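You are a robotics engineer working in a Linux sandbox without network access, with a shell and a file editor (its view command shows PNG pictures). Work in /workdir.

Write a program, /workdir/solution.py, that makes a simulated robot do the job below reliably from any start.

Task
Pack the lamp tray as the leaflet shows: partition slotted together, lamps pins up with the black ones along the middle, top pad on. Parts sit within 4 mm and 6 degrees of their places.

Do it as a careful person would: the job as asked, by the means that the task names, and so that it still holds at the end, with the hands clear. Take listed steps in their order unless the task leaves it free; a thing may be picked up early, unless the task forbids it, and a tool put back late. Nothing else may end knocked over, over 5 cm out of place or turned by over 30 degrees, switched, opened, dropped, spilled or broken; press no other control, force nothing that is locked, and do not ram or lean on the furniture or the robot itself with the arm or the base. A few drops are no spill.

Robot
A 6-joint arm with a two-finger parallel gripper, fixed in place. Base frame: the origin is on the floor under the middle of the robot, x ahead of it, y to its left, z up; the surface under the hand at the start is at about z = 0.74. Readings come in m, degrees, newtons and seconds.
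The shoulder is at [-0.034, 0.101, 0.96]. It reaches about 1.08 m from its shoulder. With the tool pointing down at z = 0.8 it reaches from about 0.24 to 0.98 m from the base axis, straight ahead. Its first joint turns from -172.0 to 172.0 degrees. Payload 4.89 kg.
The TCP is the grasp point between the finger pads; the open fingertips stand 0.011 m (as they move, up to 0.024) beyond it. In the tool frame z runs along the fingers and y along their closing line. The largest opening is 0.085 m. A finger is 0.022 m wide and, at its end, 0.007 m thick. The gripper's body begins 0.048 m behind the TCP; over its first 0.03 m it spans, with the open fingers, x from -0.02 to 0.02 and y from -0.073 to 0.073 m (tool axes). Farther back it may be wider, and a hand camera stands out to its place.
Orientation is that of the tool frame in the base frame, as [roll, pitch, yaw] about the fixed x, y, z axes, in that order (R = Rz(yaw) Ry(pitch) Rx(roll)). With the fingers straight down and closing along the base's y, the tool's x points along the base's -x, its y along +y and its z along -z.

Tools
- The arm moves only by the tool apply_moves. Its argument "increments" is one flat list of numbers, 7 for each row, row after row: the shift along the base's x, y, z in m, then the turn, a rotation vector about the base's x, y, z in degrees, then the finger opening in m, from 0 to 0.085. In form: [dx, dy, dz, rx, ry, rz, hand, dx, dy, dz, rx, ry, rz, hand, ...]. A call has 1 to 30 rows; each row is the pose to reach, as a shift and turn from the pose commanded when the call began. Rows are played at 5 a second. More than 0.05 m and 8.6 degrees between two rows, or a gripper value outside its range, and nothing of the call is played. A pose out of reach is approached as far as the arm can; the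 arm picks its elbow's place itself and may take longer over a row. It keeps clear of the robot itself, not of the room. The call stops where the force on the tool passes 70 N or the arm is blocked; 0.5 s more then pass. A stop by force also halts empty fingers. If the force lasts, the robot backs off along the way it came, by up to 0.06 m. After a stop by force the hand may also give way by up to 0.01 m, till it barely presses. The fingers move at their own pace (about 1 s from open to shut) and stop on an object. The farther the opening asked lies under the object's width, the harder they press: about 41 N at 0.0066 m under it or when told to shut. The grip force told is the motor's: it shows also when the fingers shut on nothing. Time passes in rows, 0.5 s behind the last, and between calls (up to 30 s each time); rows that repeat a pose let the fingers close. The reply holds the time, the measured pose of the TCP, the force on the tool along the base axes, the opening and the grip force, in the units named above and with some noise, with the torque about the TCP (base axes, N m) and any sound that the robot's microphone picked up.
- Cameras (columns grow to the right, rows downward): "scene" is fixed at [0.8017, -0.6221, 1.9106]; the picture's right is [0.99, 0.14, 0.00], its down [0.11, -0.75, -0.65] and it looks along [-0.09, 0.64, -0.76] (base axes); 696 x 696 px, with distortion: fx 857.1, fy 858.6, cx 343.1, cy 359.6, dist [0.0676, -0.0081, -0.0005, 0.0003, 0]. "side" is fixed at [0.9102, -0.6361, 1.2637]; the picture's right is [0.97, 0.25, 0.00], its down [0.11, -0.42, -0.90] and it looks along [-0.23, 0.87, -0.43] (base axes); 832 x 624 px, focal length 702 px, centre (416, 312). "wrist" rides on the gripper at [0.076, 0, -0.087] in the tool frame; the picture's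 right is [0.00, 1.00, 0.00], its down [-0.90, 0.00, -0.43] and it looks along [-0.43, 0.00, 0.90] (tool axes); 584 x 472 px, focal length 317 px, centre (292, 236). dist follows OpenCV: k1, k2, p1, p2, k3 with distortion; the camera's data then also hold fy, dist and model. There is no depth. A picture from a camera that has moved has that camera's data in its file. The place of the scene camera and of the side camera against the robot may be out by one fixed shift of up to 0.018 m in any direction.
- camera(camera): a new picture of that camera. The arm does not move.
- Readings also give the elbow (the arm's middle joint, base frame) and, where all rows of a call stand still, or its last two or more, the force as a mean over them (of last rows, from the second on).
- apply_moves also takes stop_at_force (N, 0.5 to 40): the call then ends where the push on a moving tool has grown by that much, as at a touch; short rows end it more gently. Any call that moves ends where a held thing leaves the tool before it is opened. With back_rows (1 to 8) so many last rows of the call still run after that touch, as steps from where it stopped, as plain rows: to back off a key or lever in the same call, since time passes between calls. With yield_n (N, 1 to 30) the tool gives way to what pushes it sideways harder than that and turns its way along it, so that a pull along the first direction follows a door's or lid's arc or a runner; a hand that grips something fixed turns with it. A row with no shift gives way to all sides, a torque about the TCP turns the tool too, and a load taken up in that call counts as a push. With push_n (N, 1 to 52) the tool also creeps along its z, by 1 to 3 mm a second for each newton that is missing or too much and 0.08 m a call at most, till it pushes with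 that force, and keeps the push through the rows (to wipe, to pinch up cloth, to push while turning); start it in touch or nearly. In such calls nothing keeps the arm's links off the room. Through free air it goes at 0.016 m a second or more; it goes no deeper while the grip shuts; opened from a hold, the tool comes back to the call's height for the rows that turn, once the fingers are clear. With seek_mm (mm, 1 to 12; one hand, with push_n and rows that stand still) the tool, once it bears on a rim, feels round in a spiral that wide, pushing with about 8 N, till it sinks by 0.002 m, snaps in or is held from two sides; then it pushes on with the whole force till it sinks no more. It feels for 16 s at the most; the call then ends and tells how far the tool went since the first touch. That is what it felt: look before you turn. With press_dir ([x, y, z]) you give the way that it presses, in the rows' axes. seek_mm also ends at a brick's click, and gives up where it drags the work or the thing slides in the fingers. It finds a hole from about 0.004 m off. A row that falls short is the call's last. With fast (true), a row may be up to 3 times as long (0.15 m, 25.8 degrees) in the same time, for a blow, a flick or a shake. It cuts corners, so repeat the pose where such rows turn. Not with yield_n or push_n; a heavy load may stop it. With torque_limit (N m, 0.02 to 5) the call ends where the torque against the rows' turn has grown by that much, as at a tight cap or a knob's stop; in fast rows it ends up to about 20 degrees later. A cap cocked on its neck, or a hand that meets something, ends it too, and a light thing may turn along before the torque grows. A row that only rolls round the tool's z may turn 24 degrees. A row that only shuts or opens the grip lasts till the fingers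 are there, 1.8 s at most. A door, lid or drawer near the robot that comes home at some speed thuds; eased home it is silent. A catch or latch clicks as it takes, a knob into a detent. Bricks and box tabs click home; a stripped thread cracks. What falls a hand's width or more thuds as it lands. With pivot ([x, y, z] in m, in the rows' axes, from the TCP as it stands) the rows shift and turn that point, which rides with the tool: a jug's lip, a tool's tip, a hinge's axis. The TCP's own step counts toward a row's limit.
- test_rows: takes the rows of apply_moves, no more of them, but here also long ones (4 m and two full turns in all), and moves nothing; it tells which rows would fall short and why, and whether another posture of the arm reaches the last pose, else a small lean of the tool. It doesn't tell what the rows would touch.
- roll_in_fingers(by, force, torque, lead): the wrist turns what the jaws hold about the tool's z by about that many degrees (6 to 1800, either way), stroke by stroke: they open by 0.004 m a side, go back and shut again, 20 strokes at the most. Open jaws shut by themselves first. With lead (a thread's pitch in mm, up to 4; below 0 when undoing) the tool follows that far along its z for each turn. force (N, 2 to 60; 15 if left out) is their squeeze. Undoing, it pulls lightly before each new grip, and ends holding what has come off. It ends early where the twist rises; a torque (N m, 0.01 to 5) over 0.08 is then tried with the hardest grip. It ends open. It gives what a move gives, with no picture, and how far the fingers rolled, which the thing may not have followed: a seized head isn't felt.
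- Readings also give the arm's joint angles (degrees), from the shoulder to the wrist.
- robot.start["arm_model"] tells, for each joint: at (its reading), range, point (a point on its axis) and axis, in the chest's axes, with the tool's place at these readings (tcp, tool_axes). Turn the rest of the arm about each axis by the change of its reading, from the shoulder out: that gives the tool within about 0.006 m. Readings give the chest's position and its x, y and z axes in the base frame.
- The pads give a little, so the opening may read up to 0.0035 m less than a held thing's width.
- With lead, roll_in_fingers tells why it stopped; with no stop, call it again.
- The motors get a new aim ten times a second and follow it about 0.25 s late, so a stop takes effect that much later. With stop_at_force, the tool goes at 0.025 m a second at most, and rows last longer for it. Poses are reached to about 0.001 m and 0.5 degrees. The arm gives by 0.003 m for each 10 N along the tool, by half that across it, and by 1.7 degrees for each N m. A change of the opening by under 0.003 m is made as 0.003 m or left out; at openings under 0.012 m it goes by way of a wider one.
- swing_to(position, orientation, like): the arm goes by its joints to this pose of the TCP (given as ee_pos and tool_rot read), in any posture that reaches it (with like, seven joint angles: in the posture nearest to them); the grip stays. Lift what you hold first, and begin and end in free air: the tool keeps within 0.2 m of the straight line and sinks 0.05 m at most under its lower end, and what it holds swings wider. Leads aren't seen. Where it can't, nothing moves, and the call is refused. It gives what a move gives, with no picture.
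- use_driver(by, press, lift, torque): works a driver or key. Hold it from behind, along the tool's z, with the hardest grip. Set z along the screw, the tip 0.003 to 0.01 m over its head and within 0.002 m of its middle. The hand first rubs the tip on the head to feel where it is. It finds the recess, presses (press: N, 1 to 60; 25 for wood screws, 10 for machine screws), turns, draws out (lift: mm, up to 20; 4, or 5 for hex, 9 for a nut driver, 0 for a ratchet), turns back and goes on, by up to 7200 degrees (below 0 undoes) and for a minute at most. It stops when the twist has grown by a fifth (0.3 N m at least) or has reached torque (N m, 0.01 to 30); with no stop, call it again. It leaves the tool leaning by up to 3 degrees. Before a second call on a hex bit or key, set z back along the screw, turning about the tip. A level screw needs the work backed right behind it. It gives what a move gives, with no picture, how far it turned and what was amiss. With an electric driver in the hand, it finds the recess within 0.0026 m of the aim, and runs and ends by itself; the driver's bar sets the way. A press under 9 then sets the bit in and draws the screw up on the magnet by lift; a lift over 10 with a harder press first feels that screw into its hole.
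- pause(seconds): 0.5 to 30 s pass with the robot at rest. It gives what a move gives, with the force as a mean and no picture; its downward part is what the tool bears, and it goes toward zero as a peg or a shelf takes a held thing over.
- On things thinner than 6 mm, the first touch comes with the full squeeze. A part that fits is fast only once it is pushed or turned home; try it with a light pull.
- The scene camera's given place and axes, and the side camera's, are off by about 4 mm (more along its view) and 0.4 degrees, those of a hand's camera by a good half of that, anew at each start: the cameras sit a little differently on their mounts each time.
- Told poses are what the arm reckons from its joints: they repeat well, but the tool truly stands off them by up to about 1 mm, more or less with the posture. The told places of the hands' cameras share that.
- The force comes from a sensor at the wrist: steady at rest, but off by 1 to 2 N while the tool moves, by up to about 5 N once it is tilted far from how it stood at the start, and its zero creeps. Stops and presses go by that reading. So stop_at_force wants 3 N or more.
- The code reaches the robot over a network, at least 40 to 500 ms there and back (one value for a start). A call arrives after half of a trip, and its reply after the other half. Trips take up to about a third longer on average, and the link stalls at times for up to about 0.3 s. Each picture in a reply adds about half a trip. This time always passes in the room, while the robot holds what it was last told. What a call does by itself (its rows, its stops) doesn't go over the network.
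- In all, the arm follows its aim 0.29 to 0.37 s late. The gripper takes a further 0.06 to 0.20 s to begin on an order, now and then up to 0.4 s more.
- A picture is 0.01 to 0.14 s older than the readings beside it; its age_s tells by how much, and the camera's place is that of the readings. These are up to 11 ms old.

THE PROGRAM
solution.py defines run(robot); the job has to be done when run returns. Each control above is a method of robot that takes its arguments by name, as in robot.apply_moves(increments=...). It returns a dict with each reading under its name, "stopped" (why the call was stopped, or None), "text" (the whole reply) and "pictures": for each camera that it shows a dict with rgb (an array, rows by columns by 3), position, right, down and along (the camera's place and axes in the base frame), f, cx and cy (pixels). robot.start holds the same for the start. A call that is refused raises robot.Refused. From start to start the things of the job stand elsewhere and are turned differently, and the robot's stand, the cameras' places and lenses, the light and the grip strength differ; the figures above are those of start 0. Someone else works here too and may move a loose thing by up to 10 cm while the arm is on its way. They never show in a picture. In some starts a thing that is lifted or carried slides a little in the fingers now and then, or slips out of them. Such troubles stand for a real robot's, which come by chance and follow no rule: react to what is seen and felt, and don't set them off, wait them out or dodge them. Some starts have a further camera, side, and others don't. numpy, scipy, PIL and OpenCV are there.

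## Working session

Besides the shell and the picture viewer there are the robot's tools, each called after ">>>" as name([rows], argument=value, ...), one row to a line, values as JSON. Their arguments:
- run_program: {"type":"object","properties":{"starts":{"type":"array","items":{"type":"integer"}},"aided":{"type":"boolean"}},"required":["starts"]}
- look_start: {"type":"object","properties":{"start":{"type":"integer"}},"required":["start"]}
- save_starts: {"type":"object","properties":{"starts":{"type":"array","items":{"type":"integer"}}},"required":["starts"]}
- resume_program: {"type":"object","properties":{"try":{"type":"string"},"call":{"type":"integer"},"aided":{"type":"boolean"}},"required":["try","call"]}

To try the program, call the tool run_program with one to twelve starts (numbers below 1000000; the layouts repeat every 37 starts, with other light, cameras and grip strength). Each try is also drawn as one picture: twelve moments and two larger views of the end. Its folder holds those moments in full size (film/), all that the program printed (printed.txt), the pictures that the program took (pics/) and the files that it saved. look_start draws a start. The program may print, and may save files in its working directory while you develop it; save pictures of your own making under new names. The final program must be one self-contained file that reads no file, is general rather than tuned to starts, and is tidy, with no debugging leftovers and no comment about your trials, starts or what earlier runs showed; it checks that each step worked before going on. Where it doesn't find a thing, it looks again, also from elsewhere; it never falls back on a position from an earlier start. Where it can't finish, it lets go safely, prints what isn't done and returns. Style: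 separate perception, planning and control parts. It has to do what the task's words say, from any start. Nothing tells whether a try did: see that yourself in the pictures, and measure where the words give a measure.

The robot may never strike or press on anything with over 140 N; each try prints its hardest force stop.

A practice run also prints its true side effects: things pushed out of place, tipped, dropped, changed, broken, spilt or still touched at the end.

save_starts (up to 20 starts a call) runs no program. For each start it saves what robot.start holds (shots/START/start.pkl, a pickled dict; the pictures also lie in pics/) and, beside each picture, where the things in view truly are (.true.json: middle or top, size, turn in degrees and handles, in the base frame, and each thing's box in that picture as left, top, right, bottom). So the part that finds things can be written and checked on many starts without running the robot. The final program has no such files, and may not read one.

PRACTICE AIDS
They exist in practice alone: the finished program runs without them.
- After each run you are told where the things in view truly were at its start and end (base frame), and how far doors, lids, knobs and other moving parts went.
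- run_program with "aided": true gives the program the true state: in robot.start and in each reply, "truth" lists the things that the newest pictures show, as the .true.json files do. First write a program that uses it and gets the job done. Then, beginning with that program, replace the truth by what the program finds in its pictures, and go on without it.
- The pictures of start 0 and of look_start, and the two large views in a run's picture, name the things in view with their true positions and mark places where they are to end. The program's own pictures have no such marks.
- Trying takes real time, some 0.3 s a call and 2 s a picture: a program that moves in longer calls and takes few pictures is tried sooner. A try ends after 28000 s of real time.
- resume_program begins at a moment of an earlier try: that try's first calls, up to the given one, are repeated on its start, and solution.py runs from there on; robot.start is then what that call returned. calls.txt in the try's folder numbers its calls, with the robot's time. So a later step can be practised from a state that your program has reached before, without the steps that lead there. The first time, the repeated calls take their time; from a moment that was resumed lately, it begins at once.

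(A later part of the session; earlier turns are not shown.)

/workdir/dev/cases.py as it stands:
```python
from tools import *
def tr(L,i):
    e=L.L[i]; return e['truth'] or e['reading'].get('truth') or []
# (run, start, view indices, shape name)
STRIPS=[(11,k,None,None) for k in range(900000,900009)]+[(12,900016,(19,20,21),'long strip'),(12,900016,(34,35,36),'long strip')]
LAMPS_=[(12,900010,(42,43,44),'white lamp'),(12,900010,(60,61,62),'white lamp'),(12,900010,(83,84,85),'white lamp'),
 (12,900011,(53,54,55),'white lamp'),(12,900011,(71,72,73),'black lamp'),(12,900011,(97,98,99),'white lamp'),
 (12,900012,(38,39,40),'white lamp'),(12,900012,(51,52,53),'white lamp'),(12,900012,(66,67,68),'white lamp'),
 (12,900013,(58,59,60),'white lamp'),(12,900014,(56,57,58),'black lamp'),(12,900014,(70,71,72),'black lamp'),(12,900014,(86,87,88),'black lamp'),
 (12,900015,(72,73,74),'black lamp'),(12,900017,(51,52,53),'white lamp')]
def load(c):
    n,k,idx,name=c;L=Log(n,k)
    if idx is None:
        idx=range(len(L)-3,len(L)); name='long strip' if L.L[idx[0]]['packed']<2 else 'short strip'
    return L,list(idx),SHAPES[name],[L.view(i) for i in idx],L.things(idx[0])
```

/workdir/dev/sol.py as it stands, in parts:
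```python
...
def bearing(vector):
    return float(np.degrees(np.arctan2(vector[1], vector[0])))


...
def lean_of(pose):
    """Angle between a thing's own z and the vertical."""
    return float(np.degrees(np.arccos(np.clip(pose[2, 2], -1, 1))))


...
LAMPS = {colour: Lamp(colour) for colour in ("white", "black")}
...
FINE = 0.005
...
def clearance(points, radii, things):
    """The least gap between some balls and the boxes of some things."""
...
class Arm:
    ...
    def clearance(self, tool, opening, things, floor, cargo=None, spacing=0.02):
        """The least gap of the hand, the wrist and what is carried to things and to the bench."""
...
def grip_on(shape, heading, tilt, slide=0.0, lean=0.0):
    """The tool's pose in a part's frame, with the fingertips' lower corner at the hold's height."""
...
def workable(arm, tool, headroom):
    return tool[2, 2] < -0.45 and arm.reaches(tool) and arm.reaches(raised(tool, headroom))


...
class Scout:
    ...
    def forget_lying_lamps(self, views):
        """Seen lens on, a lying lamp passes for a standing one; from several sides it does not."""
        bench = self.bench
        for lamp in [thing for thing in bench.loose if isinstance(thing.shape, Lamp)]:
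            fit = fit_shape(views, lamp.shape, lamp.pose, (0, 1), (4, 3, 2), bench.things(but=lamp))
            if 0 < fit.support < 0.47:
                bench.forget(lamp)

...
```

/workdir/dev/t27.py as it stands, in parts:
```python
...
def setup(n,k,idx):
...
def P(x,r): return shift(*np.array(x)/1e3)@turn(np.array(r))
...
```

```bash
cd /workdir && cat > dev/t34.py <<'E'
from t27 import *
L,arm,b,sc,views=setup(17,900051,[67,68,69]);sc.forget_lying_lamps(views)
pose=P([878.3,190.4,767.4],[-141.0,-37.1,-102.9]);dh=bearing(-pose[2,:3]);R=[]
for h in (-15,0,15):
    for t in range(80,129,8):
        tool=pose@grip_on(LAMPS['white'],dh+h,t,.005*np.sin(np.radians(t)))
        tool2=pose@grip_on(LAMPS['white'],dh+h+180,-t,-.005*np.sin(np.radians(t)))
        print(h,t,round(180-lean_of(tool)),[(round(1e3*arm.clearance(x,.034,[b.leaflet],0,spacing=FINE),1),round(1e3*arm.clearance(x,.034,[b.tray],0,spacing=FINE),1),round(1e3*arm.clearance(x,.034,[],b.height),1),workable(arm,x,.04)) for x in (tool,tool2)])
E
cd dev; python3 t34.py | sed 's/np.float64//g;s/np\.//g'
```

```text
-15 80 33 [((-69.7), 100.0, (-3.2), False_), ((-100.8), 100.0, (-3.2), False_)]
-15 88 26 [((-36.9), 100.0, (-1.9), False_), ((-86.2), 100.0, (-1.9), False_)]
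-15 96 20 [((-21.7), 100.0, (-0.4), False_), ((-70.3), 100.0, (-0.4), False_)]
-15 104 15 [((-15.2), (94.1), (1.3), True_), ((-53.3), 100.0, (1.3), False_)]
-15 112 14 [((-11.8), (75.9), (2.4), True_), ((-35.5), 100.0, (2.4), True_)]
-15 120 17 [((-10.4), (57.0), (1.4), True_), ((-17.4), (96.2), (1.4), True_)]
-15 128 23 [((-8.6), (37.8), (0.6), True_), ((-8.6), (87.7), (0.6), True_)]
0 80 30 [((-39.9), 100.0, (2.5), False_), ((-89.3), 100.0, (2.5), False_)]
0 88 22 [((-21.4), 100.0, (3.8), False_), ((-73.3), 100.0, (3.8), False_)]
0 96 14 [((-14.6), 100.0, (5.3), False_), ((-56.2), 100.0, (5.3), False_)]
0 104 6 [((-12.1), (86.5), (7.1), True_), ((-38.3), (97.2), (7.1), False_)]
0 112 2 [((-10.8), (69.7), (8.0), True_), ((-19.9), (89.7), (8.0), False_)]
0 120 10 [((-9.2), (52.3), (7.0), True_), ((-9.2), (81.1), (7.0), True_)]
0 128 18 [((-7.2), (34.5), (6.1), True_), ((-7.2), (71.5), (6.1), True_)]
15 80 33 [((-22.3), 100.0, (-3.2), False_), ((-79.2), 100.0, (-3.2), False_)]
15 88 26 [((-13.2), (96.8), (-1.9), False_), ((-62.0), (96.8), (-1.9), False_)]
15 96 20 [((-11.7), (87.9), (-0.4), False_), ((-43.8), (88.5), (-0.4), False_)]
15 104 15 [((-10.6), (74.2), (1.3), True_), ((-25.1), (79.4), (1.3), False_)]
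15 112 14 [((-9.1), (59.7), (2.4), True_), ((-9.1), (69.8), (2.4), False_)]
15 120 17 [((-7.3), (44.5), (1.4), True_), ((-7.3), (60.1), (1.4), False_)]
15 128 23 [((-5.2), (28.9), (0.6), True_), ((-5.2), (50.1), (0.6), False_)]
```

>>> run_program(starts=[57,58,59,60,61,62,63,64,65,66,67,68])

```text
start 57: the program ran to its end; ended at 974 s after 439 calls; force stops 0; side effects: none; picture: runs/018_start57/film.png
truly, at the start (base frame, m): lamp tray middle [0.662, 0.238, 0.764], turned -48.0 degrees; long partition strip middle [0.809, -0.015, 0.766], turned -46.0 degrees; long partition strip middle [0.834, 0.009, 0.766], turned -46.0 degrees; short partition strip middle [0.736, -0.085, 0.766], turned -46.0 degrees; short partition strip middle [0.76, -0.062, 0.766], turned -46.0 degrees; short partition strip middle [0.785, -0.038, 0.766], turned -46.0 degrees; white spot lamp middle [0.622, 0.036, 0.769], turned 99.0 degrees; white spot lamp middle [0.294, 0.37, 0.769], turned -75.0 degrees; white spot lamp middle [0.485, 0.208, 0.769], turned 85.0 degrees; white spot lamp middle [0.636, 0.461, 0.769], turned 46.0 degrees; black spot lamp middle [0.506, 0.112, 0.769], turned -130.0 degrees; black spot lamp middle [0.363, 0.425, 0.769], turned 10.0 degrees; black spot lamp middle [0.703, 0.402, 0.769], turned -132.0 degrees; black spot lamp middle [0.574, 0.673, 0.769], turned -165.0 degrees; white spot lamp middle [0.45, 0.331, 0.769], turned 136.0 degrees; white spot lamp middle [0.462, 0.476, 0.769], turned -171.0 degrees
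truly, at the end (base frame, m): lamp tray middle [0.661, 0.238, 0.764], turned -48.0 degrees; long partition strip middle [0.64, 0.218, 0.762], turned -48.0 degrees; long partition strip middle [0.682, 0.256, 0.762], turned -48.0 degrees; short partition strip middle [0.699, 0.195, 0.762], turned 43.0 degrees; short partition strip middle [0.622, 0.279, 0.762], turned 42.0 degrees; short partition strip middle [0.661, 0.237, 0.762], turned 42.0 degrees; white spot lamp middle [0.644, 0.339, 0.773], turned 132.0 degrees; white spot lamp middle [0.676, 0.136, 0.773], turned -48.0 degrees; white spot lamp middle [0.684, 0.297, 0.773], turned 133.0 degrees; white spot lamp middle [0.761, 0.212, 0.773], turned -46.0 degrees; black spot lamp middle [0.641, 0.259, 0.773], turned -48.0 degrees; black spot lamp middle [0.679, 0.217, 0.773], turned -47.0 degrees; black spot lamp middle [0.603, 0.301, 0.773], turned 132.0 degrees; black spot lamp middle [0.718, 0.174, 0.773], turned 131.0 degrees; white spot lamp middle [0.561, 0.262, 0.773], turned 132.0 degrees; white spot lamp middle [0.637, 0.178, 0.773], turned 133.0 degrees
                                                                                                                                                                                                                                                                                                                                                                                                                                                                                                                                                                                                                                                                                                                                                                                                                                                                                                                                                                                                                                                                                                                                                                                                                                                                                                            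                                                                                                                                                                                                                                                                                                                                                                                                                                                                                                                                                                                                                                                                                                                                                                                                                                                                                                                                                                                                                                                                                                                                                                                                                       
SUMMARY packed 18 events []
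cpu 32.480506609 calls 439 pics 100

start 58: the program ran to its end; ended at 1059 s after 446 calls; force stops 0; side effects: none; picture: runs/018_start58/film.png
truly, at the start (base frame, m): lamp tray middle [0.813, 0.092, 0.764], turned -45.0 degrees; long partition strip middle [0.916, -0.17, 0.766], turned -42.0 degrees; long partition strip middle [0.939, -0.145, 0.766], turned -42.0 degrees; short partition strip middle [0.848, -0.245, 0.766], turned -42.0 degrees; short partition strip middle [0.871, -0.22, 0.766], turned -42.0 degrees; short partition strip middle [0.893, -0.195, 0.766], turned -42.0 degrees; white spot lamp middle [0.625, 0.077, 0.769], turned -144.0 degrees; white spot lamp middle [0.426, 0.209, 0.769], turned -64.0 degrees; white spot lamp middle [0.629, 0.274, 0.769], turned 28.0 degrees; white spot lamp middle [0.766, 0.292, 0.769], turned -29.0 degrees; black spot lamp middle [0.482, 0.152, 0.769], turned -63.0 degrees; black spot lamp middle [0.513, 0.264, 0.769], turned -145.0 degrees; black spot lamp middle [0.862, 0.262, 0.769], turned -114.0 degrees; black spot lamp middle [0.765, 0.409, 0.769], turned 137.0 degrees; white spot lamp middle [0.681, -0.008, 0.769], turned 49.0 degrees; white spot lamp middle [0.565, 0.357, 0.769], turned 7.0 degrees
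truly, at the end (base frame, m): lamp tray middle [0.814, 0.092, 0.764], turned -45.0 degrees; long partition strip middle [0.793, 0.072, 0.762], turned -45.0 degrees; long partition strip middle [0.833, 0.112, 0.762], turned -45.0 degrees; short partition strip middle [0.854, 0.051, 0.762], turned 45.0 degrees; short partition strip middle [0.773, 0.132, 0.762], turned 46.0 degrees; short partition strip middle [0.813, 0.092, 0.762], turned 46.0 degrees; white spot lamp middle [0.873, 0.113, 0.773], turned 134.0 degrees; white spot lamp middle [0.833, -0.009, 0.773], turned -48.0 degrees; white spot lamp middle [0.713, 0.112, 0.773], turned -44.0 degrees; white spot lamp middle [0.914, 0.072, 0.773], turned -44.0 degrees; black spot lamp middle [0.833, 0.072, 0.773], turned -47.0 degrees; black spot lamp middle [0.874, 0.032, 0.773], turned 137.0 degrees; black spot lamp middle [0.753, 0.152, 0.773], turned -46.0 degrees; black spot lamp middle [0.793, 0.112, 0.773], turned 135.0 degrees; white spot lamp middle [0.792, 0.193, 0.773], turned 135.0 degrees; white spot lamp middle [0.792, 0.031, 0.773], turned -45.0 degrees
                                                                                                                                                                                                                                                                                                                                                                                                                                                                                                                                                                                                                                                                                                                                                                                                                                                                                                                                                                                                                                                                                                                                                                                                                                                                                                          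                                                                                                                                                                                                                                                                                                                                                                                                                                                                                                                                                                                                                                                                                                                                                                                                                                                                                                                                                                                                                                                                                                                                                               
SUMMARY packed 18 events ['SHORT 6', 'SLIPPED white lamp 24 398', 'AGAIN white lamp']
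cpu 37.400943005 calls 446 pics 103

start 59: the program ran to its end; ended at 819 s after 424 calls; force stops 0; side effects: none; picture: runs/018_start59/film.png
truly, at the start (base frame, m): lamp tray middle [0.665, 0.198, 0.764], turned -48.0 degrees; long partition strip middle [0.85, -0.065, 0.766], turned -42.0 degrees; long partition strip middle [0.873, -0.04, 0.766], turned -42.0 degrees; short partition strip middle [0.782, -0.141, 0.766], turned -42.0 degrees; short partition strip middle [0.804, -0.116, 0.766], turned -42.0 degrees; short partition strip middle [0.827, -0.091, 0.766], turned -42.0 degrees; white spot lamp middle [0.473, 0.174, 0.769], turned 12.0 degrees; white spot lamp middle [0.286, 0.364, 0.769], turned 167.0 degrees; white spot lamp middle [0.356, 0.308, 0.769], turned 98.0 degrees; white spot lamp middle [0.484, 0.307, 0.769], turned -9.0 degrees; black spot lamp middle [0.553, 0.079, 0.769], turned -172.0 degrees; black spot lamp middle [0.372, 0.433, 0.769], turned 28.0 degrees; black spot lamp middle [0.702, 0.415, 0.769], turned -65.0 degrees; black spot lamp middle [0.514, 0.465, 0.769], turned 42.0 degrees; white spot lamp middle [0.427, 0.245, 0.769], turned 158.0 degrees; white spot lamp middle [0.431, 0.495, 0.769], turned 90.0 degrees
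truly, at the end (base frame, m): lamp tray middle [0.664, 0.198, 0.764], turned -48.0 degrees; long partition strip middle [0.643, 0.178, 0.762], turned -48.0 degrees; long partition strip middle [0.685, 0.216, 0.762], turned -48.0 degrees; short partition strip middle [0.702, 0.154, 0.762], turned 42.0 degrees; short partition strip middle [0.626, 0.239, 0.762], turned 42.0 degrees; short partition strip middle [0.664, 0.198, 0.762], turned 42.0 degrees; white spot lamp middle [0.764, 0.173, 0.773], turned -47.0 degrees; white spot lamp middle [0.679, 0.095, 0.773], turned 132.0 degrees; white spot lamp middle [0.564, 0.223, 0.773], turned 132.0 degrees; white spot lamp middle [0.687, 0.257, 0.773], turned -48.0 degrees; black spot lamp middle [0.606, 0.261, 0.773], turned 132.0 degrees; black spot lamp middle [0.722, 0.134, 0.773], turned -45.0 degrees; black spot lamp middle [0.644, 0.219, 0.773], turned -49.0 degrees; black spot lamp middle [0.683, 0.177, 0.773], turned -43.0 degrees; white spot lamp middle [0.725, 0.214, 0.773], turned 133.0 degrees; white spot lamp middle [0.603, 0.18, 0.773], turned 133.0 degrees
                                                                                                                                                                                                                                                                                                                                                                                                                                                                                                                                                                                                                                                                                                                                                                                                                                                                                                                                                                                                                                                                                                                                                                                                                                                                                                            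                                                                                                                                                                                                                                                                                                                                                                                                                                                                                                                                                                                                                                                                                                                                                                                                                                                                                                                                                                                                                                                                                                                                                                                           
SUMMARY packed 18 events ['SHORT 9', 'DOUBT black lamp']
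cpu 31.687538705 calls 424 pics 96

start 60: the program ran to its end; ended at 991 s after 442 calls; force stops 0; side effects: none; picture: runs/018_start60/film.png
truly, at the start (base frame, m): lamp tray middle [0.772, 0.175, 0.764], turned -49.0 degrees; long partition strip middle [0.919, -0.072, 0.766], turned -42.0 degrees; long partition strip middle [0.942, -0.046, 0.766], turned -42.0 degrees; short partition strip middle [0.851, -0.148, 0.766], turned -42.0 degrees; short partition strip middle [0.874, -0.122, 0.766], turned -42.0 degrees; short partition strip middle [0.897, -0.097, 0.766], turned -42.0 degrees; white spot lamp middle [0.595, 0.112, 0.769], turned 62.0 degrees; white spot lamp middle [0.519, 0.206, 0.769], turned -141.0 degrees; white spot lamp middle [0.72, 0.029, 0.769], turned 44.0 degrees; white spot lamp middle [0.592, 0.255, 0.769], turned -8.0 degrees; black spot lamp middle [0.674, 0.336, 0.769], turned 0.0 degrees; black spot lamp middle [0.504, 0.309, 0.769], turned 114.0 degrees; black spot lamp middle [0.585, 0.391, 0.769], turned -100.0 degrees; black spot lamp middle [0.569, 0.495, 0.769], turned 132.0 degrees; white spot lamp middle [0.785, 0.397, 0.769], turned 95.0 degrees; white spot lamp middle [0.49, 0.427, 0.769], turned -18.0 degrees
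truly, at the end (base frame, m): lamp tray middle [0.772, 0.175, 0.764], turned -49.0 degrees; long partition strip middle [0.751, 0.156, 0.762], turned -49.0 degrees; long partition strip middle [0.794, 0.194, 0.762], turned -49.0 degrees; short partition strip middle [0.81, 0.132, 0.762], turned 41.0 degrees; short partition strip middle [0.734, 0.218, 0.762], turned 41.0 degrees; short partition strip middle [0.772, 0.175, 0.762], turned 41.0 degrees; white spot lamp middle [0.796, 0.235, 0.773], turned 133.0 degrees; white spot lamp middle [0.872, 0.148, 0.773], turned 131.0 degrees; white spot lamp middle [0.834, 0.191, 0.773], turned 133.0 degrees; white spot lamp middle [0.759, 0.277, 0.773], turned -49.0 degrees; black spot lamp middle [0.715, 0.24, 0.773], turned -48.0 degrees; black spot lamp middle [0.79, 0.153, 0.773], turned 131.0 degrees; black spot lamp middle [0.754, 0.197, 0.773], turned -50.0 degrees; black spot lamp middle [0.828, 0.11, 0.773], turned 129.0 degrees; white spot lamp middle [0.672, 0.203, 0.773], turned 134.0 degrees; white spot lamp middle [0.748, 0.116, 0.773], turned -50.0 degrees
                                                                                                                                                                                                                                                                                                                                                                                                                                                                                                                                                                                                                                                                                                                                                                                                                                                                                                                                                                                                                                                                                                                                                                                                                                                                                                               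                                                                                                                                                                                                                                                                                                                                                                                                                                                                                                                                                                                                                                                                                                                                                                                                                                                                                                                                                                                                                                                                                                                                                                                                           
SUMMARY packed 18 events ['SHORT 13']
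cpu 30.679617474 calls 442 pics 97

start 61: the program ran to its end; ended at 841 s after 434 calls; force stops 0; side effects: none; picture: runs/018_start61/film.png
truly, at the start (base frame, m): lamp tray middle [0.645, 0.194, 0.764], turned 163.0 degrees; long partition strip middle [0.862, -0.016, 0.766], turned -32.0 degrees; long partition strip middle [0.88, 0.013, 0.766], turned -32.0 degrees; short partition strip middle [0.808, -0.103, 0.766], turned -32.0 degrees; short partition strip middle [0.826, -0.074, 0.766], turned -32.0 degrees; short partition strip middle [0.844, -0.045, 0.766], turned -32.0 degrees; white spot lamp middle [0.726, 0.412, 0.769], turned -7.0 degrees; white spot lamp middle [0.358, 0.343, 0.769], turned 132.0 degrees; white spot lamp middle [0.502, 0.332, 0.769], turned -137.0 degrees; white spot lamp middle [0.517, 0.455, 0.769], turned -82.0 degrees; black spot lamp middle [0.434, 0.261, 0.769], turned 57.0 degrees; black spot lamp middle [0.381, 0.457, 0.769], turned 21.0 degrees; black spot lamp middle [0.612, 0.437, 0.769], turned 124.0 degrees; black spot lamp middle [0.635, 0.548, 0.769], turned 5.0 degrees; white spot lamp middle [0.44, 0.38, 0.769], turned -105.0 degrees; white spot lamp middle [0.44, 0.523, 0.769], turned -155.0 degrees
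truly, at the end (base frame, m): lamp tray middle [0.645, 0.194, 0.764], turned 163.0 degrees; long partition strip middle [0.637, 0.167, 0.762], turned -17.0 degrees; long partition strip middle [0.653, 0.222, 0.762], turned -17.0 degrees; short partition strip middle [0.699, 0.178, 0.762], turned 73.0 degrees; short partition strip middle [0.591, 0.212, 0.762], turned 73.0 degrees; short partition strip middle [0.645, 0.194, 0.762], turned 72.0 degrees; white spot lamp middle [0.635, 0.257, 0.773], turned -16.0 degrees; white spot lamp middle [0.547, 0.165, 0.773], turned 161.0 degrees; white spot lamp middle [0.58, 0.274, 0.773], turned 164.0 degrees; white spot lamp middle [0.743, 0.223, 0.773], turned 163.0 degrees; black spot lamp middle [0.564, 0.219, 0.773], turned -17.0 degrees; black spot lamp middle [0.727, 0.169, 0.773], turned -14.0 degrees; black spot lamp middle [0.618, 0.202, 0.773], turned 163.0 degrees; black spot lamp middle [0.672, 0.186, 0.773], turned -18.0 degrees; white spot lamp middle [0.689, 0.24, 0.773], turned 163.0 degrees; white spot lamp middle [0.601, 0.148, 0.773], turned 164.0 degrees
                                                                                                                                                                                                                                                                                                                                                                                                                                                                                                                                                                                                                                                                                                                                                                                                                                                                                                                                                                                                                                                                                                                                                                                                                                                                                                             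                                                                                                                                                                                                                                                                                                                                                                                                                                                                                                                                                                                                                                                                                                                                                                                                                                                                                                                                                                                                                                                                                                                                                                                                   
SUMMARY packed 18 events ['SHORT 3', 'SHORT 4']
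cpu 32.461090987 calls 434 pics 95

start 62: the program ran to its end; ended at 1004 s after 482 calls; force stops 0; side effects: none; picture: runs/018_start62/film.png
truly, at the start (base frame, m): lamp tray middle [0.758, 0.2, 0.764], turned 40.0 degrees; long partition strip middle [0.861, -0.065, 0.766], turned -43.0 degrees; long partition strip middle [0.884, -0.04, 0.766], turned -43.0 degrees; short partition strip middle [0.792, -0.14, 0.766], turned -43.0 degrees; short partition strip middle [0.815, -0.115, 0.766], turned -43.0 degrees; short partition strip middle [0.838, -0.09, 0.766], turned -43.0 degrees; white spot lamp middle [0.529, 0.178, 0.769], turned 52.0 degrees; white spot lamp middle [0.324, 0.302, 0.769], turned -124.0 degrees; white spot lamp middle [0.666, 0.036, 0.769], turned -117.0 degrees; white spot lamp middle [0.558, 0.428, 0.769], turned -59.0 degrees; black spot lamp middle [0.455, 0.249, 0.769], turned -103.0 degrees; black spot lamp middle [0.374, 0.423, 0.769], turned 153.0 degrees; black spot lamp middle [0.556, 0.31, 0.769], turned 70.0 degrees; black spot lamp middle [0.625, 0.47, 0.769], turned -125.0 degrees; white spot lamp middle [0.486, 0.387, 0.769], turned 141.0 degrees; white spot lamp middle [0.457, 0.467, 0.769], turned 40.0 degrees
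truly, at the end (base frame, m): lamp tray middle [0.758, 0.2, 0.764], turned 40.0 degrees; long partition strip middle [0.739, 0.222, 0.762], turned 40.0 degrees; long partition strip middle [0.776, 0.179, 0.762], turned 40.0 degrees; short partition strip middle [0.714, 0.164, 0.762], turned -50.0 degrees; short partition strip middle [0.801, 0.237, 0.762], turned -50.0 degrees; short partition strip middle [0.758, 0.2, 0.762], turned -50.0 degrees; white spot lamp middle [0.816, 0.176, 0.773], turned 39.0 degrees; white spot lamp middle [0.656, 0.19, 0.773], turned -145.0 degrees; white spot lamp middle [0.86, 0.212, 0.773], turned -142.0 degrees; white spot lamp middle [0.773, 0.138, 0.773], turned -140.0 degrees; black spot lamp middle [0.735, 0.183, 0.773], turned -140.0 degrees; black spot lamp middle [0.692, 0.145, 0.773], turned 41.0 degrees; black spot lamp middle [0.823, 0.256, 0.773], turned 38.0 degrees; black spot lamp middle [0.779, 0.219, 0.773], turned -142.0 degrees; white spot lamp middle [0.786, 0.299, 0.773], turned 39.0 degrees; white spot lamp middle [0.743, 0.262, 0.773], turned 39.0 degrees
                                                                                                                                                                                                                                                                                                                                                                                                                                                                                                                                                                                                                                                                                                                                                                                                                                                                                                                                                                                                                                                                                                                                                                                                                                                                                                                 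                                                                                                                                                                                                                                                                                                                                                                                                                                                                                                                                                                                                                                                                                                                                                                                                                                                                                                                                                                                                                            
SUMMARY packed 18 events ['SHORT 4', 'SHORT 10', 'SLIPPED black lamp 124 227', 'AGAIN black lamp', 'SLIPPED black lamp 67 296', 'AGAIN black lamp', 'SHORT 4', 'SHORT 7', 'DOUBT white lamp', 'DOUBT white lamp']
cpu 44.774762104 calls 482 pics 111

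start 63: the program ran to its end; ended at 896 s after 447 calls; force stops 0; side effects: none; picture: runs/018_start63/film.png
truly, at the start (base frame, m): lamp tray middle [0.734, 0.065, 0.764], turned -38.0 degrees; long partition strip middle [0.915, -0.206, 0.766], turned -47.0 degrees; long partition strip middle [0.94, -0.183, 0.766], turned -47.0 degrees; short partition strip middle [0.84, -0.275, 0.766], turned -47.0 degrees; short partition strip middle [0.865, -0.252, 0.766], turned -47.0 degrees; short partition strip middle [0.89, -0.229, 0.766], turned -47.0 degrees; white spot lamp middle [0.497, 0.101, 0.769], turned 138.0 degrees; white spot lamp middle [0.361, 0.219, 0.769], turned 6.0 degrees; white spot lamp middle [0.822, 0.216, 0.769], turned -96.0 degrees; white spot lamp middle [0.47, 0.239, 0.769], turned -161.0 degrees; black spot lamp middle [0.419, 0.137, 0.769], turned -24.0 degrees; black spot lamp middle [0.62, 0.258, 0.769], turned -152.0 degrees; black spot lamp middle [0.54, 0.015, 0.769], turned -56.0 degrees; black spot lamp middle [0.679, 0.478, 0.769], turned 103.0 degrees; white spot lamp middle [0.637, -0.066, 0.769], turned 38.0 degrees; white spot lamp middle [0.574, 0.18, 0.769], turned -157.0 degrees
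truly, at the end (base frame, m): lamp tray middle [0.733, 0.064, 0.764], turned -37.0 degrees; long partition strip middle [0.715, 0.04, 0.762], turned -37.0 degrees; long partition strip middle [0.75, 0.086, 0.762], turned -37.0 degrees; short partition strip middle [0.778, 0.028, 0.762], turned 53.0 degrees; short partition strip middle [0.688, 0.098, 0.762], turned 53.0 degrees; short partition strip middle [0.733, 0.063, 0.762], turned 52.0 degrees; white spot lamp middle [0.63, 0.07, 0.773], turned 142.0 degrees; white spot lamp middle [0.766, -0.034, 0.773], turned -37.0 degrees; white spot lamp middle [0.744, 0.126, 0.773], turned -38.0 degrees; white spot lamp middle [0.675, 0.035, 0.773], turned 145.0 degrees; black spot lamp middle [0.755, 0.047, 0.773], turned -37.0 degrees; black spot lamp middle [0.71, 0.081, 0.773], turned 144.0 degrees; black spot lamp middle [0.664, 0.115, 0.773], turned -37.0 degrees; black spot lamp middle [0.801, 0.011, 0.773], turned 143.0 degrees; white spot lamp middle [0.699, 0.16, 0.773], turned 142.0 degrees; white spot lamp middle [0.79, 0.092, 0.773], turned 143.0 degrees
                                                                                                                                                                                                                                                                                                                                                                                                                                                                                                                                                                                                                                                                                                                                                                                                                                                                                                                                                                                                                                                                                                                                                                                                                                                                                                                 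                                                                                                                                                                                                                                                                                                                                                                                                                                                                                                                                                                                                                                                                                                                                                                                                                                                                                                                                                                                                                                                                                                                                                                                                            
SUMMARY packed 18 events []
cpu 32.321378538999994 calls 447 pics 100

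start 64: the program ran to its end; ended at 948 s after 425 calls; force stops 0; side effects: none; picture: runs/018_start64/film.png
truly, at the start (base frame, m): lamp tray middle [0.761, 0.063, 0.764], turned -46.0 degrees; long partition strip middle [0.9, -0.198, 0.766], turned -33.0 degrees; long partition strip middle [0.918, -0.17, 0.766], turned -33.0 degrees; short partition strip middle [0.845, -0.284, 0.766], turned -33.0 degrees; short partition strip middle [0.863, -0.255, 0.766], turned -33.0 degrees; short partition strip middle [0.881, -0.227, 0.766], turned -33.0 degrees; white spot lamp middle [0.495, 0.225, 0.769], turned 38.0 degrees; white spot lamp middle [0.378, 0.146, 0.769], turned -86.0 degrees; white spot lamp middle [0.496, 0.088, 0.769], turned -158.0 degrees; white spot lamp middle [0.568, 0.174, 0.769], turned -73.0 degrees; black spot lamp middle [0.623, -0.046, 0.769], turned -150.0 degrees; black spot lamp middle [0.696, 0.299, 0.769], turned -60.0 degrees; black spot lamp middle [0.719, 0.412, 0.769], turned 134.0 degrees; black spot lamp middle [0.634, 0.365, 0.769], turned 131.0 degrees; white spot lamp middle [0.447, 0.305, 0.769], turned 17.0 degrees; white spot lamp middle [0.616, 0.249, 0.769], turned -12.0 degrees
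truly, at the end (base frame, m): lamp tray middle [0.76, 0.063, 0.764], turned -46.0 degrees; long partition strip middle [0.74, 0.043, 0.762], turned -46.0 degrees; long partition strip middle [0.781, 0.083, 0.762], turned -46.0 degrees; short partition strip middle [0.8, 0.021, 0.762], turned 44.0 degrees; short partition strip middle [0.72, 0.103, 0.762], turned 45.0 degrees; short partition strip middle [0.76, 0.062, 0.762], turned 45.0 degrees; white spot lamp middle [0.861, 0.041, 0.773], turned -43.0 degrees; white spot lamp middle [0.699, 0.042, 0.773], turned -45.0 degrees; white spot lamp middle [0.821, 0.082, 0.773], turned 136.0 degrees; white spot lamp middle [0.74, 0.164, 0.773], turned -48.0 degrees; black spot lamp middle [0.7, 0.124, 0.773], turned 134.0 degrees; black spot lamp middle [0.74, 0.083, 0.773], turned -46.0 degrees; black spot lamp middle [0.82, 0.001, 0.773], turned 134.0 degrees; black spot lamp middle [0.78, 0.042, 0.773], turned 135.0 degrees; white spot lamp middle [0.779, -0.039, 0.773], turned -46.0 degrees; white spot lamp middle [0.781, 0.122, 0.773], turned -46.0 degrees
                                                                                                                                                                                                                                                                                                                                                                                                                                                                                                                                                                                                                                                                                                                                                                                                                                                                                                                                                                                                                                                                                                                                                                                                                                                                                                                      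                                                                                                                                                                                                                                                                                                                                                                                                                                                                                                                                                                                                                                                                                                                                                                                                                                                                                                                                                                                                                                                                                                                                                                                                        
SUMMARY packed 18 events []
cpu 31.346320382000002 calls 425 pics 96

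start 65: the program ran to its end; ended at 931 s after 481 calls; force stops 0; side effects: none; picture: runs/018_start65/film.png
truly, at the start (base frame, m): lamp tray middle [0.796, 0.039, 0.764], turned -46.0 degrees; long partition strip middle [0.908, -0.213, 0.766], turned -46.0 degrees; long partition strip middle [0.932, -0.189, 0.766], turned -46.0 degrees; short partition strip middle [0.835, -0.284, 0.766], turned -46.0 degrees; short partition strip middle [0.859, -0.26, 0.766], turned -46.0 degrees; short partition strip middle [0.884, -0.237, 0.766], turned -46.0 degrees; white spot lamp middle [0.547, 0.021, 0.769], turned 0.0 degrees; white spot lamp middle [0.393, 0.098, 0.769], turned 120.0 degrees; white spot lamp middle [0.751, -0.18, 0.769], turned -167.0 degrees; white spot lamp middle [0.723, 0.238, 0.769], turned -113.0 degrees; black spot lamp middle [0.515, 0.108, 0.769], turned -160.0 degrees; black spot lamp middle [0.46, 0.23, 0.769], turned 5.0 degrees; black spot lamp middle [0.625, 0.119, 0.769], turned 43.0 degrees; black spot lamp middle [0.642, 0.453, 0.769], turned 78.0 degrees; white spot lamp middle [0.672, -0.049, 0.769], turned -72.0 degrees; white spot lamp middle [0.568, 0.26, 0.769], turned 173.0 degrees
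truly, at the end (base frame, m): lamp tray middle [0.796, 0.039, 0.764], turned -46.0 degrees; long partition strip middle [0.775, 0.019, 0.762], turned -46.0 degrees; long partition strip middle [0.817, 0.058, 0.762], turned -46.0 degrees; short partition strip middle [0.835, -0.002, 0.762], turned 44.0 degrees; short partition strip middle [0.757, 0.08, 0.762], turned 44.0 degrees; short partition strip middle [0.796, 0.039, 0.762], turned 44.0 degrees; white spot lamp middle [0.896, 0.017, 0.773], turned -43.0 degrees; white spot lamp middle [0.813, -0.061, 0.773], turned 134.0 degrees; white spot lamp middle [0.778, 0.141, 0.773], turned 134.0 degrees; white spot lamp middle [0.857, 0.057, 0.773], turned -45.0 degrees; black spot lamp middle [0.777, 0.06, 0.773], turned 135.0 degrees; black spot lamp middle [0.815, 0.019, 0.773], turned -46.0 degrees; black spot lamp middle [0.736, 0.102, 0.773], turned -45.0 degrees; black spot lamp middle [0.856, -0.022, 0.773], turned -46.0 degrees; white spot lamp middle [0.816, 0.099, 0.773], turned -47.0 degrees; white spot lamp middle [0.735, 0.02, 0.773], turned 134.0 degrees
                                                                                                                                                                                                                                                                                                                                                                                                                                                                                                                                                                                                                                                                                                                                                                                                                                                                                                                                                                                                                                                                                                                                                                                                                                                                                                           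                                                                                                                                                                                                                                                                                                                                                                                                                                                                                                                                                                                                                                                                                                                                                                                                                                                                                                                                                                                                                                                                                                                                                                                          
SUMMARY packed 18 events ['SHORT 4', 'REGRIP black lamp']
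cpu 33.823493779 calls 481 pics 114

start 66: the program ran to its end; ended at 1066 s after 450 calls; force stops 0; side effects: none; picture: runs/018_start66/film.png
truly, at the start (base frame, m): lamp tray middle [0.825, 0.231, 0.764], turned -45.0 degrees; long partition strip middle [0.938, -0.034, 0.766], turned -41.0 degrees; long partition strip middle [0.96, -0.008, 0.766], turned -41.0 degrees; short partition strip middle [0.871, -0.111, 0.766], turned -41.0 degrees; short partition strip middle [0.893, -0.085, 0.766], turned -41.0 degrees; short partition strip middle [0.915, -0.06, 0.766], turned -41.0 degrees; white spot lamp middle [0.715, 0.114, 0.769], turned 81.0 degrees; white spot lamp middle [0.439, 0.35, 0.769], turned -180.0 degrees; white spot lamp middle [0.653, 0.312, 0.769], turned -45.0 degrees; white spot lamp middle [0.622, 0.425, 0.769], turned -82.0 degrees; black spot lamp middle [0.555, 0.225, 0.769], turned 92.0 degrees; black spot lamp middle [0.504, 0.425, 0.769], turned 10.0 degrees; black spot lamp middle [0.621, 0.16, 0.769], turned 137.0 degrees; black spot lamp middle [0.776, 0.599, 0.769], turned -123.0 degrees; white spot lamp middle [0.567, 0.348, 0.769], turned 155.0 degrees; white spot lamp middle [0.566, 0.49, 0.769], turned -166.0 degrees
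truly, at the end (base frame, m): lamp tray middle [0.824, 0.23, 0.764], turned -45.0 degrees; long partition strip middle [0.804, 0.21, 0.762], turned -45.0 degrees; long partition strip middle [0.844, 0.25, 0.762], turned -45.0 degrees; short partition strip middle [0.865, 0.189, 0.762], turned 45.0 degrees; short partition strip middle [0.784, 0.27, 0.762], turned 45.0 degrees; short partition strip middle [0.824, 0.23, 0.762], turned 45.0 degrees; white spot lamp middle [0.804, 0.331, 0.773], turned 134.0 degrees; white spot lamp middle [0.844, 0.129, 0.773], turned 135.0 degrees; white spot lamp middle [0.926, 0.21, 0.773], turned -48.0 degrees; white spot lamp middle [0.885, 0.251, 0.773], turned -46.0 degrees; black spot lamp middle [0.804, 0.25, 0.773], turned 133.0 degrees; black spot lamp middle [0.843, 0.211, 0.773], turned -44.0 degrees; black spot lamp middle [0.763, 0.291, 0.773], turned 133.0 degrees; black spot lamp middle [0.886, 0.169, 0.773], turned -44.0 degrees; white spot lamp middle [0.724, 0.25, 0.773], turned 135.0 degrees; white spot lamp middle [0.804, 0.169, 0.773], turned 136.0 degrees
                                                                                                                                                                                                                                                                                                                                                                                                                                                                                                                                                                                                                                                                                                                                                                                                                                                                                                                                                                                                                                                                                                                                                                                                                                                                                                                   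                                                                                                                                                                                                                                                                                                                                                                                                                                                                                                                                                                                                                                                                                                                                                                                                                                                                                                                                                                                                                                                                                                                                          
SUMMARY packed 18 events ['SLIPPED long strip 57 290', 'REGRIP long strip', 'SHORT 4', 'SHORT 7']
cpu 48.226062152 calls 450 pics 103

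start 67: the program ran to its end; ended at 953 s after 455 calls; force stops 0; side effects: none; picture: runs/018_start67/film.png
truly, at the start (base frame, m): lamp tray middle [0.785, 0.194, 0.764], turned 137.0 degrees; long partition strip middle [0.859, -0.166, 0.766], turned -48.0 degrees; long partition strip middle [0.884, -0.143, 0.766], turned -48.0 degrees; short partition strip middle [0.784, -0.235, 0.766], turned -48.0 degrees; short partition strip middle [0.809, -0.212, 0.766], turned -48.0 degrees; short partition strip middle [0.834, -0.189, 0.766], turned -48.0 degrees; white spot lamp middle [0.693, -0.062, 0.769], turned 117.0 degrees; white spot lamp middle [0.452, 0.266, 0.769], turned -94.0 degrees; white spot lamp middle [0.379, 0.195, 0.769], turned 76.0 degrees; white spot lamp middle [0.557, 0.325, 0.769], turned -52.0 degrees; black spot lamp middle [0.575, 0.02, 0.769], turned 36.0 degrees; black spot lamp middle [0.47, 0.11, 0.769], turned -180.0 degrees; black spot lamp middle [0.577, 0.211, 0.769], turned -40.0 degrees; black spot lamp middle [0.652, 0.471, 0.769], turned 94.0 degrees; white spot lamp middle [0.645, 0.106, 0.769], turned 133.0 degrees; white spot lamp middle [0.439, 0.402, 0.769], turned 142.0 degrees
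truly, at the end (base frame, m): lamp tray middle [0.785, 0.193, 0.764], turned 138.0 degrees; long partition strip middle [0.766, 0.171, 0.762], turned -42.0 degrees; long partition strip middle [0.804, 0.213, 0.762], turned -42.0 degrees; short partition strip middle [0.827, 0.154, 0.762], turned 48.0 degrees; short partition strip middle [0.743, 0.231, 0.762], turned 48.0 degrees; short partition strip middle [0.786, 0.192, 0.762], turned 48.0 degrees; white spot lamp middle [0.81, 0.094, 0.773], turned 138.0 degrees; white spot lamp middle [0.76, 0.293, 0.773], turned -45.0 degrees; white spot lamp middle [0.768, 0.131, 0.773], turned -39.0 degrees; white spot lamp middle [0.803, 0.254, 0.773], turned -43.0 degrees; black spot lamp middle [0.763, 0.212, 0.773], turned 137.0 degrees; black spot lamp middle [0.848, 0.135, 0.773], turned 139.0 degrees; black spot lamp middle [0.721, 0.25, 0.773], turned -43.0 degrees; black spot lamp middle [0.806, 0.173, 0.773], turned 139.0 degrees; white spot lamp middle [0.684, 0.208, 0.773], turned 137.0 degrees; white spot lamp middle [0.725, 0.169, 0.773], turned 135.0 degrees
                                                                                                                                                                                                                                                                                                                                                                                                                                                                                                                                                                                                                                                                                                                                                                                                                                                                                                                                                                                                                                                                                                                                                                                                                                                                                                              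                                                                                                                                                                                                                                                                                                                                                                                                                                                                                                                                                                                                                                                                                                                                                                                                                                                                                                                                                                                                                                                                                                                                                        
SUMMARY packed 18 events ['SHORT 9', 'NOPICK white lamp', 'AGAIN white lamp', 'SHORT 4']
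cpu 38.511538036 calls 455 pics 104

start 68: the program ran to its end; ended at 872 s after 439 calls; force stops 0; side effects: none; picture: runs/018_start68/film.png
truly, at the start (base frame, m): lamp tray middle [0.77, 0.23, 0.764], turned 39.0 degrees; long partition strip middle [0.869, -0.024, 0.766], turned -46.0 degrees; long partition strip middle [0.893, 0.0, 0.766], turned -46.0 degrees; short partition strip middle [0.795, -0.094, 0.766], turned -46.0 degrees; short partition strip middle [0.82, -0.071, 0.766], turned -46.0 degrees; short partition strip middle [0.844, -0.047, 0.766], turned -46.0 degrees; white spot lamp middle [0.495, 0.195, 0.769], turned -15.0 degrees; white spot lamp middle [0.329, 0.327, 0.769], turned -143.0 degrees; white spot lamp middle [0.556, 0.297, 0.769], turned -137.0 degrees; white spot lamp middle [0.607, 0.465, 0.769], turned -73.0 degrees; black spot lamp middle [0.485, 0.369, 0.769], turned 117.0 degrees; black spot lamp middle [0.377, 0.393, 0.769], turned 163.0 degrees; black spot lamp middle [0.627, 0.35, 0.769], turned 52.0 degrees; black spot lamp middle [0.693, 0.624, 0.769], turned -113.0 degrees; white spot lamp middle [0.661, 0.052, 0.769], turned -30.0 degrees; white spot lamp middle [0.479, 0.469, 0.769], turned -135.0 degrees
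truly, at the end (base frame, m): lamp tray middle [0.77, 0.231, 0.764], turned 39.0 degrees; long partition strip middle [0.752, 0.253, 0.762], turned 39.0 degrees; long partition strip middle [0.788, 0.208, 0.762], turned 39.0 degrees; short partition strip middle [0.726, 0.195, 0.762], turned -51.0 degrees; short partition strip middle [0.815, 0.266, 0.762], turned -51.0 degrees; short partition strip middle [0.77, 0.23, 0.762], turned -51.0 degrees; white spot lamp middle [0.739, 0.133, 0.773], turned 40.0 degrees; white spot lamp middle [0.668, 0.222, 0.773], turned -141.0 degrees; white spot lamp middle [0.784, 0.167, 0.773], turned -142.0 degrees; white spot lamp middle [0.801, 0.328, 0.773], turned -141.0 degrees; black spot lamp middle [0.792, 0.248, 0.773], turned 40.0 degrees; black spot lamp middle [0.704, 0.178, 0.773], turned 40.0 degrees; black spot lamp middle [0.837, 0.284, 0.773], turned 38.0 degrees; black spot lamp middle [0.748, 0.212, 0.773], turned -142.0 degrees; white spot lamp middle [0.828, 0.205, 0.773], turned 38.0 degrees; white spot lamp middle [0.712, 0.257, 0.773], turned -141.0 degrees
                                                                                                                                                                                                                                                                                                                                                                                                                                                                                                                                                                                                                                                                                                                                                                                                                                                                                                                                                                                                                                                                                                                                                                                                                                                                                                              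                                                                                                                                                                                                                                                                                                                                                                                                                                                                                                                                                                                                                                                                                                                                                                                                                                                                                                                                                                                                                                                                                                                                                                                                                
SUMMARY packed 18 events []
cpu 32.847018940999995 calls 439 pics 96
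```

```bash
cd /workdir; for k in 59 62; do echo == $k; grep -E "packed|DOUBT|SHORT|SLIPPED|REGRIP" runs/018_start$k/printed.txt | grep -v SUMMARY | grep -v strip | cut -c1-100; done; ls runs/018_start59; cat dev/t29.py
```

```text
== 59
    SHORT 9
    packed white lamp [0.0 -0.8 0.0 | 0.0 0.0 1.0] 0.7042
    packed white lamp [-0.5 -0.3 0.0 | 0.0 0.0 0.0] 0.5323
    packed white lamp [-0.5 -1.0 0.0 | 0.0 0.0 0.0] 0.6245
    packed white lamp [-0.5 -0.2 0.0 | 0.0 0.0 0.0] 0.4812
    packed black lamp [-1.0 -0.2 0.0 | 0.0 0.0 179.0] 0.7810
    packed black lamp [-0.7 -0.8 0.0 | 0.0 0.0 178.0] 0.7990
    packed black lamp [-0.5 0.2 0.0 | 0.0 0.0 3.0] 0.7913
    packed black lamp [0.5 -0.5 0.0 | 0.0 0.0 3.0] 0.8201
    packed white lamp [-0.3 -0.5 0.0 | 0.0 0.0 -0.0] 0.6937
    packed white lamp [0.5 -0.5 0.0 | 0.0 0.0 0.0] 0.6393
    packed white lamp [0.0 -0.5 0.0 | 0.0 0.0 -0.0] 0.4939
    packed white lamp [-1.0 -1.5 0.0 | 0.0 0.0 -0.0] 0.4993
    packed white lamp [0.0 -0.5 0.0 | 0.0 0.0 2.0] 0.7147
    packed white lamp [-0.5 -0.2 0.0 | 0.0 0.0 0.0] 0.5604
    packed white lamp [0.3 -0.7 0.0 | 0.0 0.0 -0.0] 0.7406
    packed white lamp [-0.8 -0.2 0.0 | 0.0 0.0 -0.0] 0.4953
    packed black lamp [-0.8 -0.3 0.0 | 0.0 0.0 0.0] 0.7786
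    packed black lamp [-0.8 -0.8 0.0 | 0.0 0.0 177.0] 0.8180
    packed black lamp [-0.3 0.5 0.0 | 0.0 0.0 4.0] 0.8015
    packed black lamp [0.5 -0.5 0.0 | 0.0 0.0 3.0] 0.8268
    packed white lamp [-0.3 -0.5 0.0 | 0.0 0.0 0.0] 0.7106
    packed white lamp [-0.8 -0.8 0.0 | 0.0 0.0 0.0] 0.3457
    packed white lamp [1.0 0.0 0.0 | 0.0 0.0 -0.0] 0.6758
    packed white lamp [-1.5 -1.2 0.0 | 0.0 0.0 -0.0] 0.3353
    DOUBT black lamp
    packed black lamp [-0.5 0.3 0.0 | 0.0 0.0 3.0] 0.8045
    packed top pad [0.0 -0.1 -0.5 | -0.3 -0.0 0.1] 1.0000
The tray is packed.
== 62
    SHORT 4
    SHORT 10
    packed white lamp [-0.0 -1.0 0.0 | 0.0 0.0 177.0] 0.6409
    packed white lamp [0.2 -1.2 0.0 | 0.0 0.0 0.0] 0.5715
    packed white lamp [0.5 -0.3 0.0 | 0.0 0.0 0.0] 0.5682
    packed white lamp [1.5 -1.0 0.0 | 0.0 0.0 178.0] 0.4708
    packed black lamp [0.2 -0.8 0.0 | 0.0 0.0 177.0] 0.7528
    SLIPPED black lamp 124 227 [670.1 398.4 831.3 | 0.1 0.0 50.7]
    packed black lamp [0.2 -0.3 0.0 | 0.0 0.0 -0.0] 0.7907
    SLIPPED black lamp 67 296 [455.4 250.2 807.5 | -0.0 -0.0 75.0]
    packed black lamp [0.2 -1.2 0.0 | 0.0 0.0 -0.0] 0.7961
    packed black lamp [0.8 -0.8 0.0 | 0.0 0.0 0.0] 0.8107
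    packed white lamp [0.0 -1.5 0.0 | 0.0 0.0 0.0] 0.4880
    SHORT 4
    packed white lamp [0.7 0.0 0.0 | 0.0 0.0 -0.0] 0.5778
    packed white lamp [1.0 -0.2 0.0 | 0.0 0.0 0.0] 0.5152
    SHORT 7
    packed white lamp [0.0 -0.5 0.0 | 0.0 0.0 174.0] 0.5535
    packed white lamp [0.0 -0.7 0.0 | 0.0 0.0 174.0] 0.5220
    packed white lamp [-0.2 -0.2 0.0 | 0.0 0.0 177.0] 0.5537
    packed white lamp [0.0 -0.7 0.0 | 0.0 0.0 177.0] 0.4491
    packed white lamp [0.2 -1.2 0.0 | 0.0 0.0 177.0] 0.5555
    packed white lamp [0.5 0.0 0.0 | 0.0 0.0 -0.0] 0.5226
    packed white lamp [3.0 -4.0 0.0 | 0.0 0.0 49.0] 0.2709
    packed black lamp [0.0 -0.8 0.0 | 0.0 0.0 178.0] 0.7949
    packed black lamp [0.0 0.0 0.0 | 0.0 0.0 178.0] 0.8181
    packed black lamp [0.2 -1.3 0.0 | 0.0 0.0 0.0] 0.7794
    packed black lamp [0.5 -0.8 0.0 | 0.0 0.0 0.0] 0.8397
    packed white lamp [0.5 -1.0 0.0 | 0.0 0.0 0.0] 0.4476
    packed white lamp [0.5 -0.5 0.0 | 0.0 0.0 0.0] 0.6174
    packed white lamp [0.7 -0.2 0.0 | 0.0 0.0 -0.0] 0.5426
    packed white lamp [-0.5 -0.5 0.0 | 0.0 0.0 178.0] 0.2665
    DOUBT white lamp
    packed white lamp [1.5 -0.5 0.0 | 0.0 0.0 -0.0] 0.5459
    DOUBT white lamp
    packed white lamp [-0.0 -0.5 0.0 | 0.0 0.0 177.0] 0.5537
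    packed top pad [-0.0 0.2 -1.0 | 0.1 -0.0 -0.1] 0.9953
The tray is packed.
calls.txt
film
film.png
log.pkl
pics
printed.txt
solution.py
from cases import *
import os
E=[];Pp=[]
for d in sorted(glob.glob('/workdir/runs/0*')):
    n=int(os.path.basename(d)[:3]);k=d.split('start')[-1]
    if n<9 or not os.path.exists(d+'/log.pkl'): continue
    L=Log(n,k)
    idx=[i for i in range(len(L)) if L.L[i]['packed']==17 and tr(L,i)]
    if not idx: continue
    seen={}
    for i in idx:
        T=tr(L,i);tray=[t for t in T if 'tray' in t['name']]
        if not tray: continue
        tp=upright(tray[0]['centre'],tray[0]['yaw'])
        for t in T:
            if 'lamp' in t['name'] and 'tray' not in t['name'] and abs(t['centre'][2]-.773)<.003:
                q=place(inverse(tp),t['centre'])
                if abs(q[0])<.11 and abs(q[1])<.09: seen[(round(q[0]/.057-.5),round(q[1]/.057))]=(wrap(t['yaw']-tray[0]['yaw'],180),np.hypot(wrap(q[0]-.0285,.057),wrap(q[1],.057)))
    E+=[v[0] for v in seen.values()];Pp+=[v[1] for v in seen.values()]
print(len(E),np.unique(np.round(E),return_counts=True),np.percentile(Pp,[50,90,99,100]))
print(T[0],T[-1])
```

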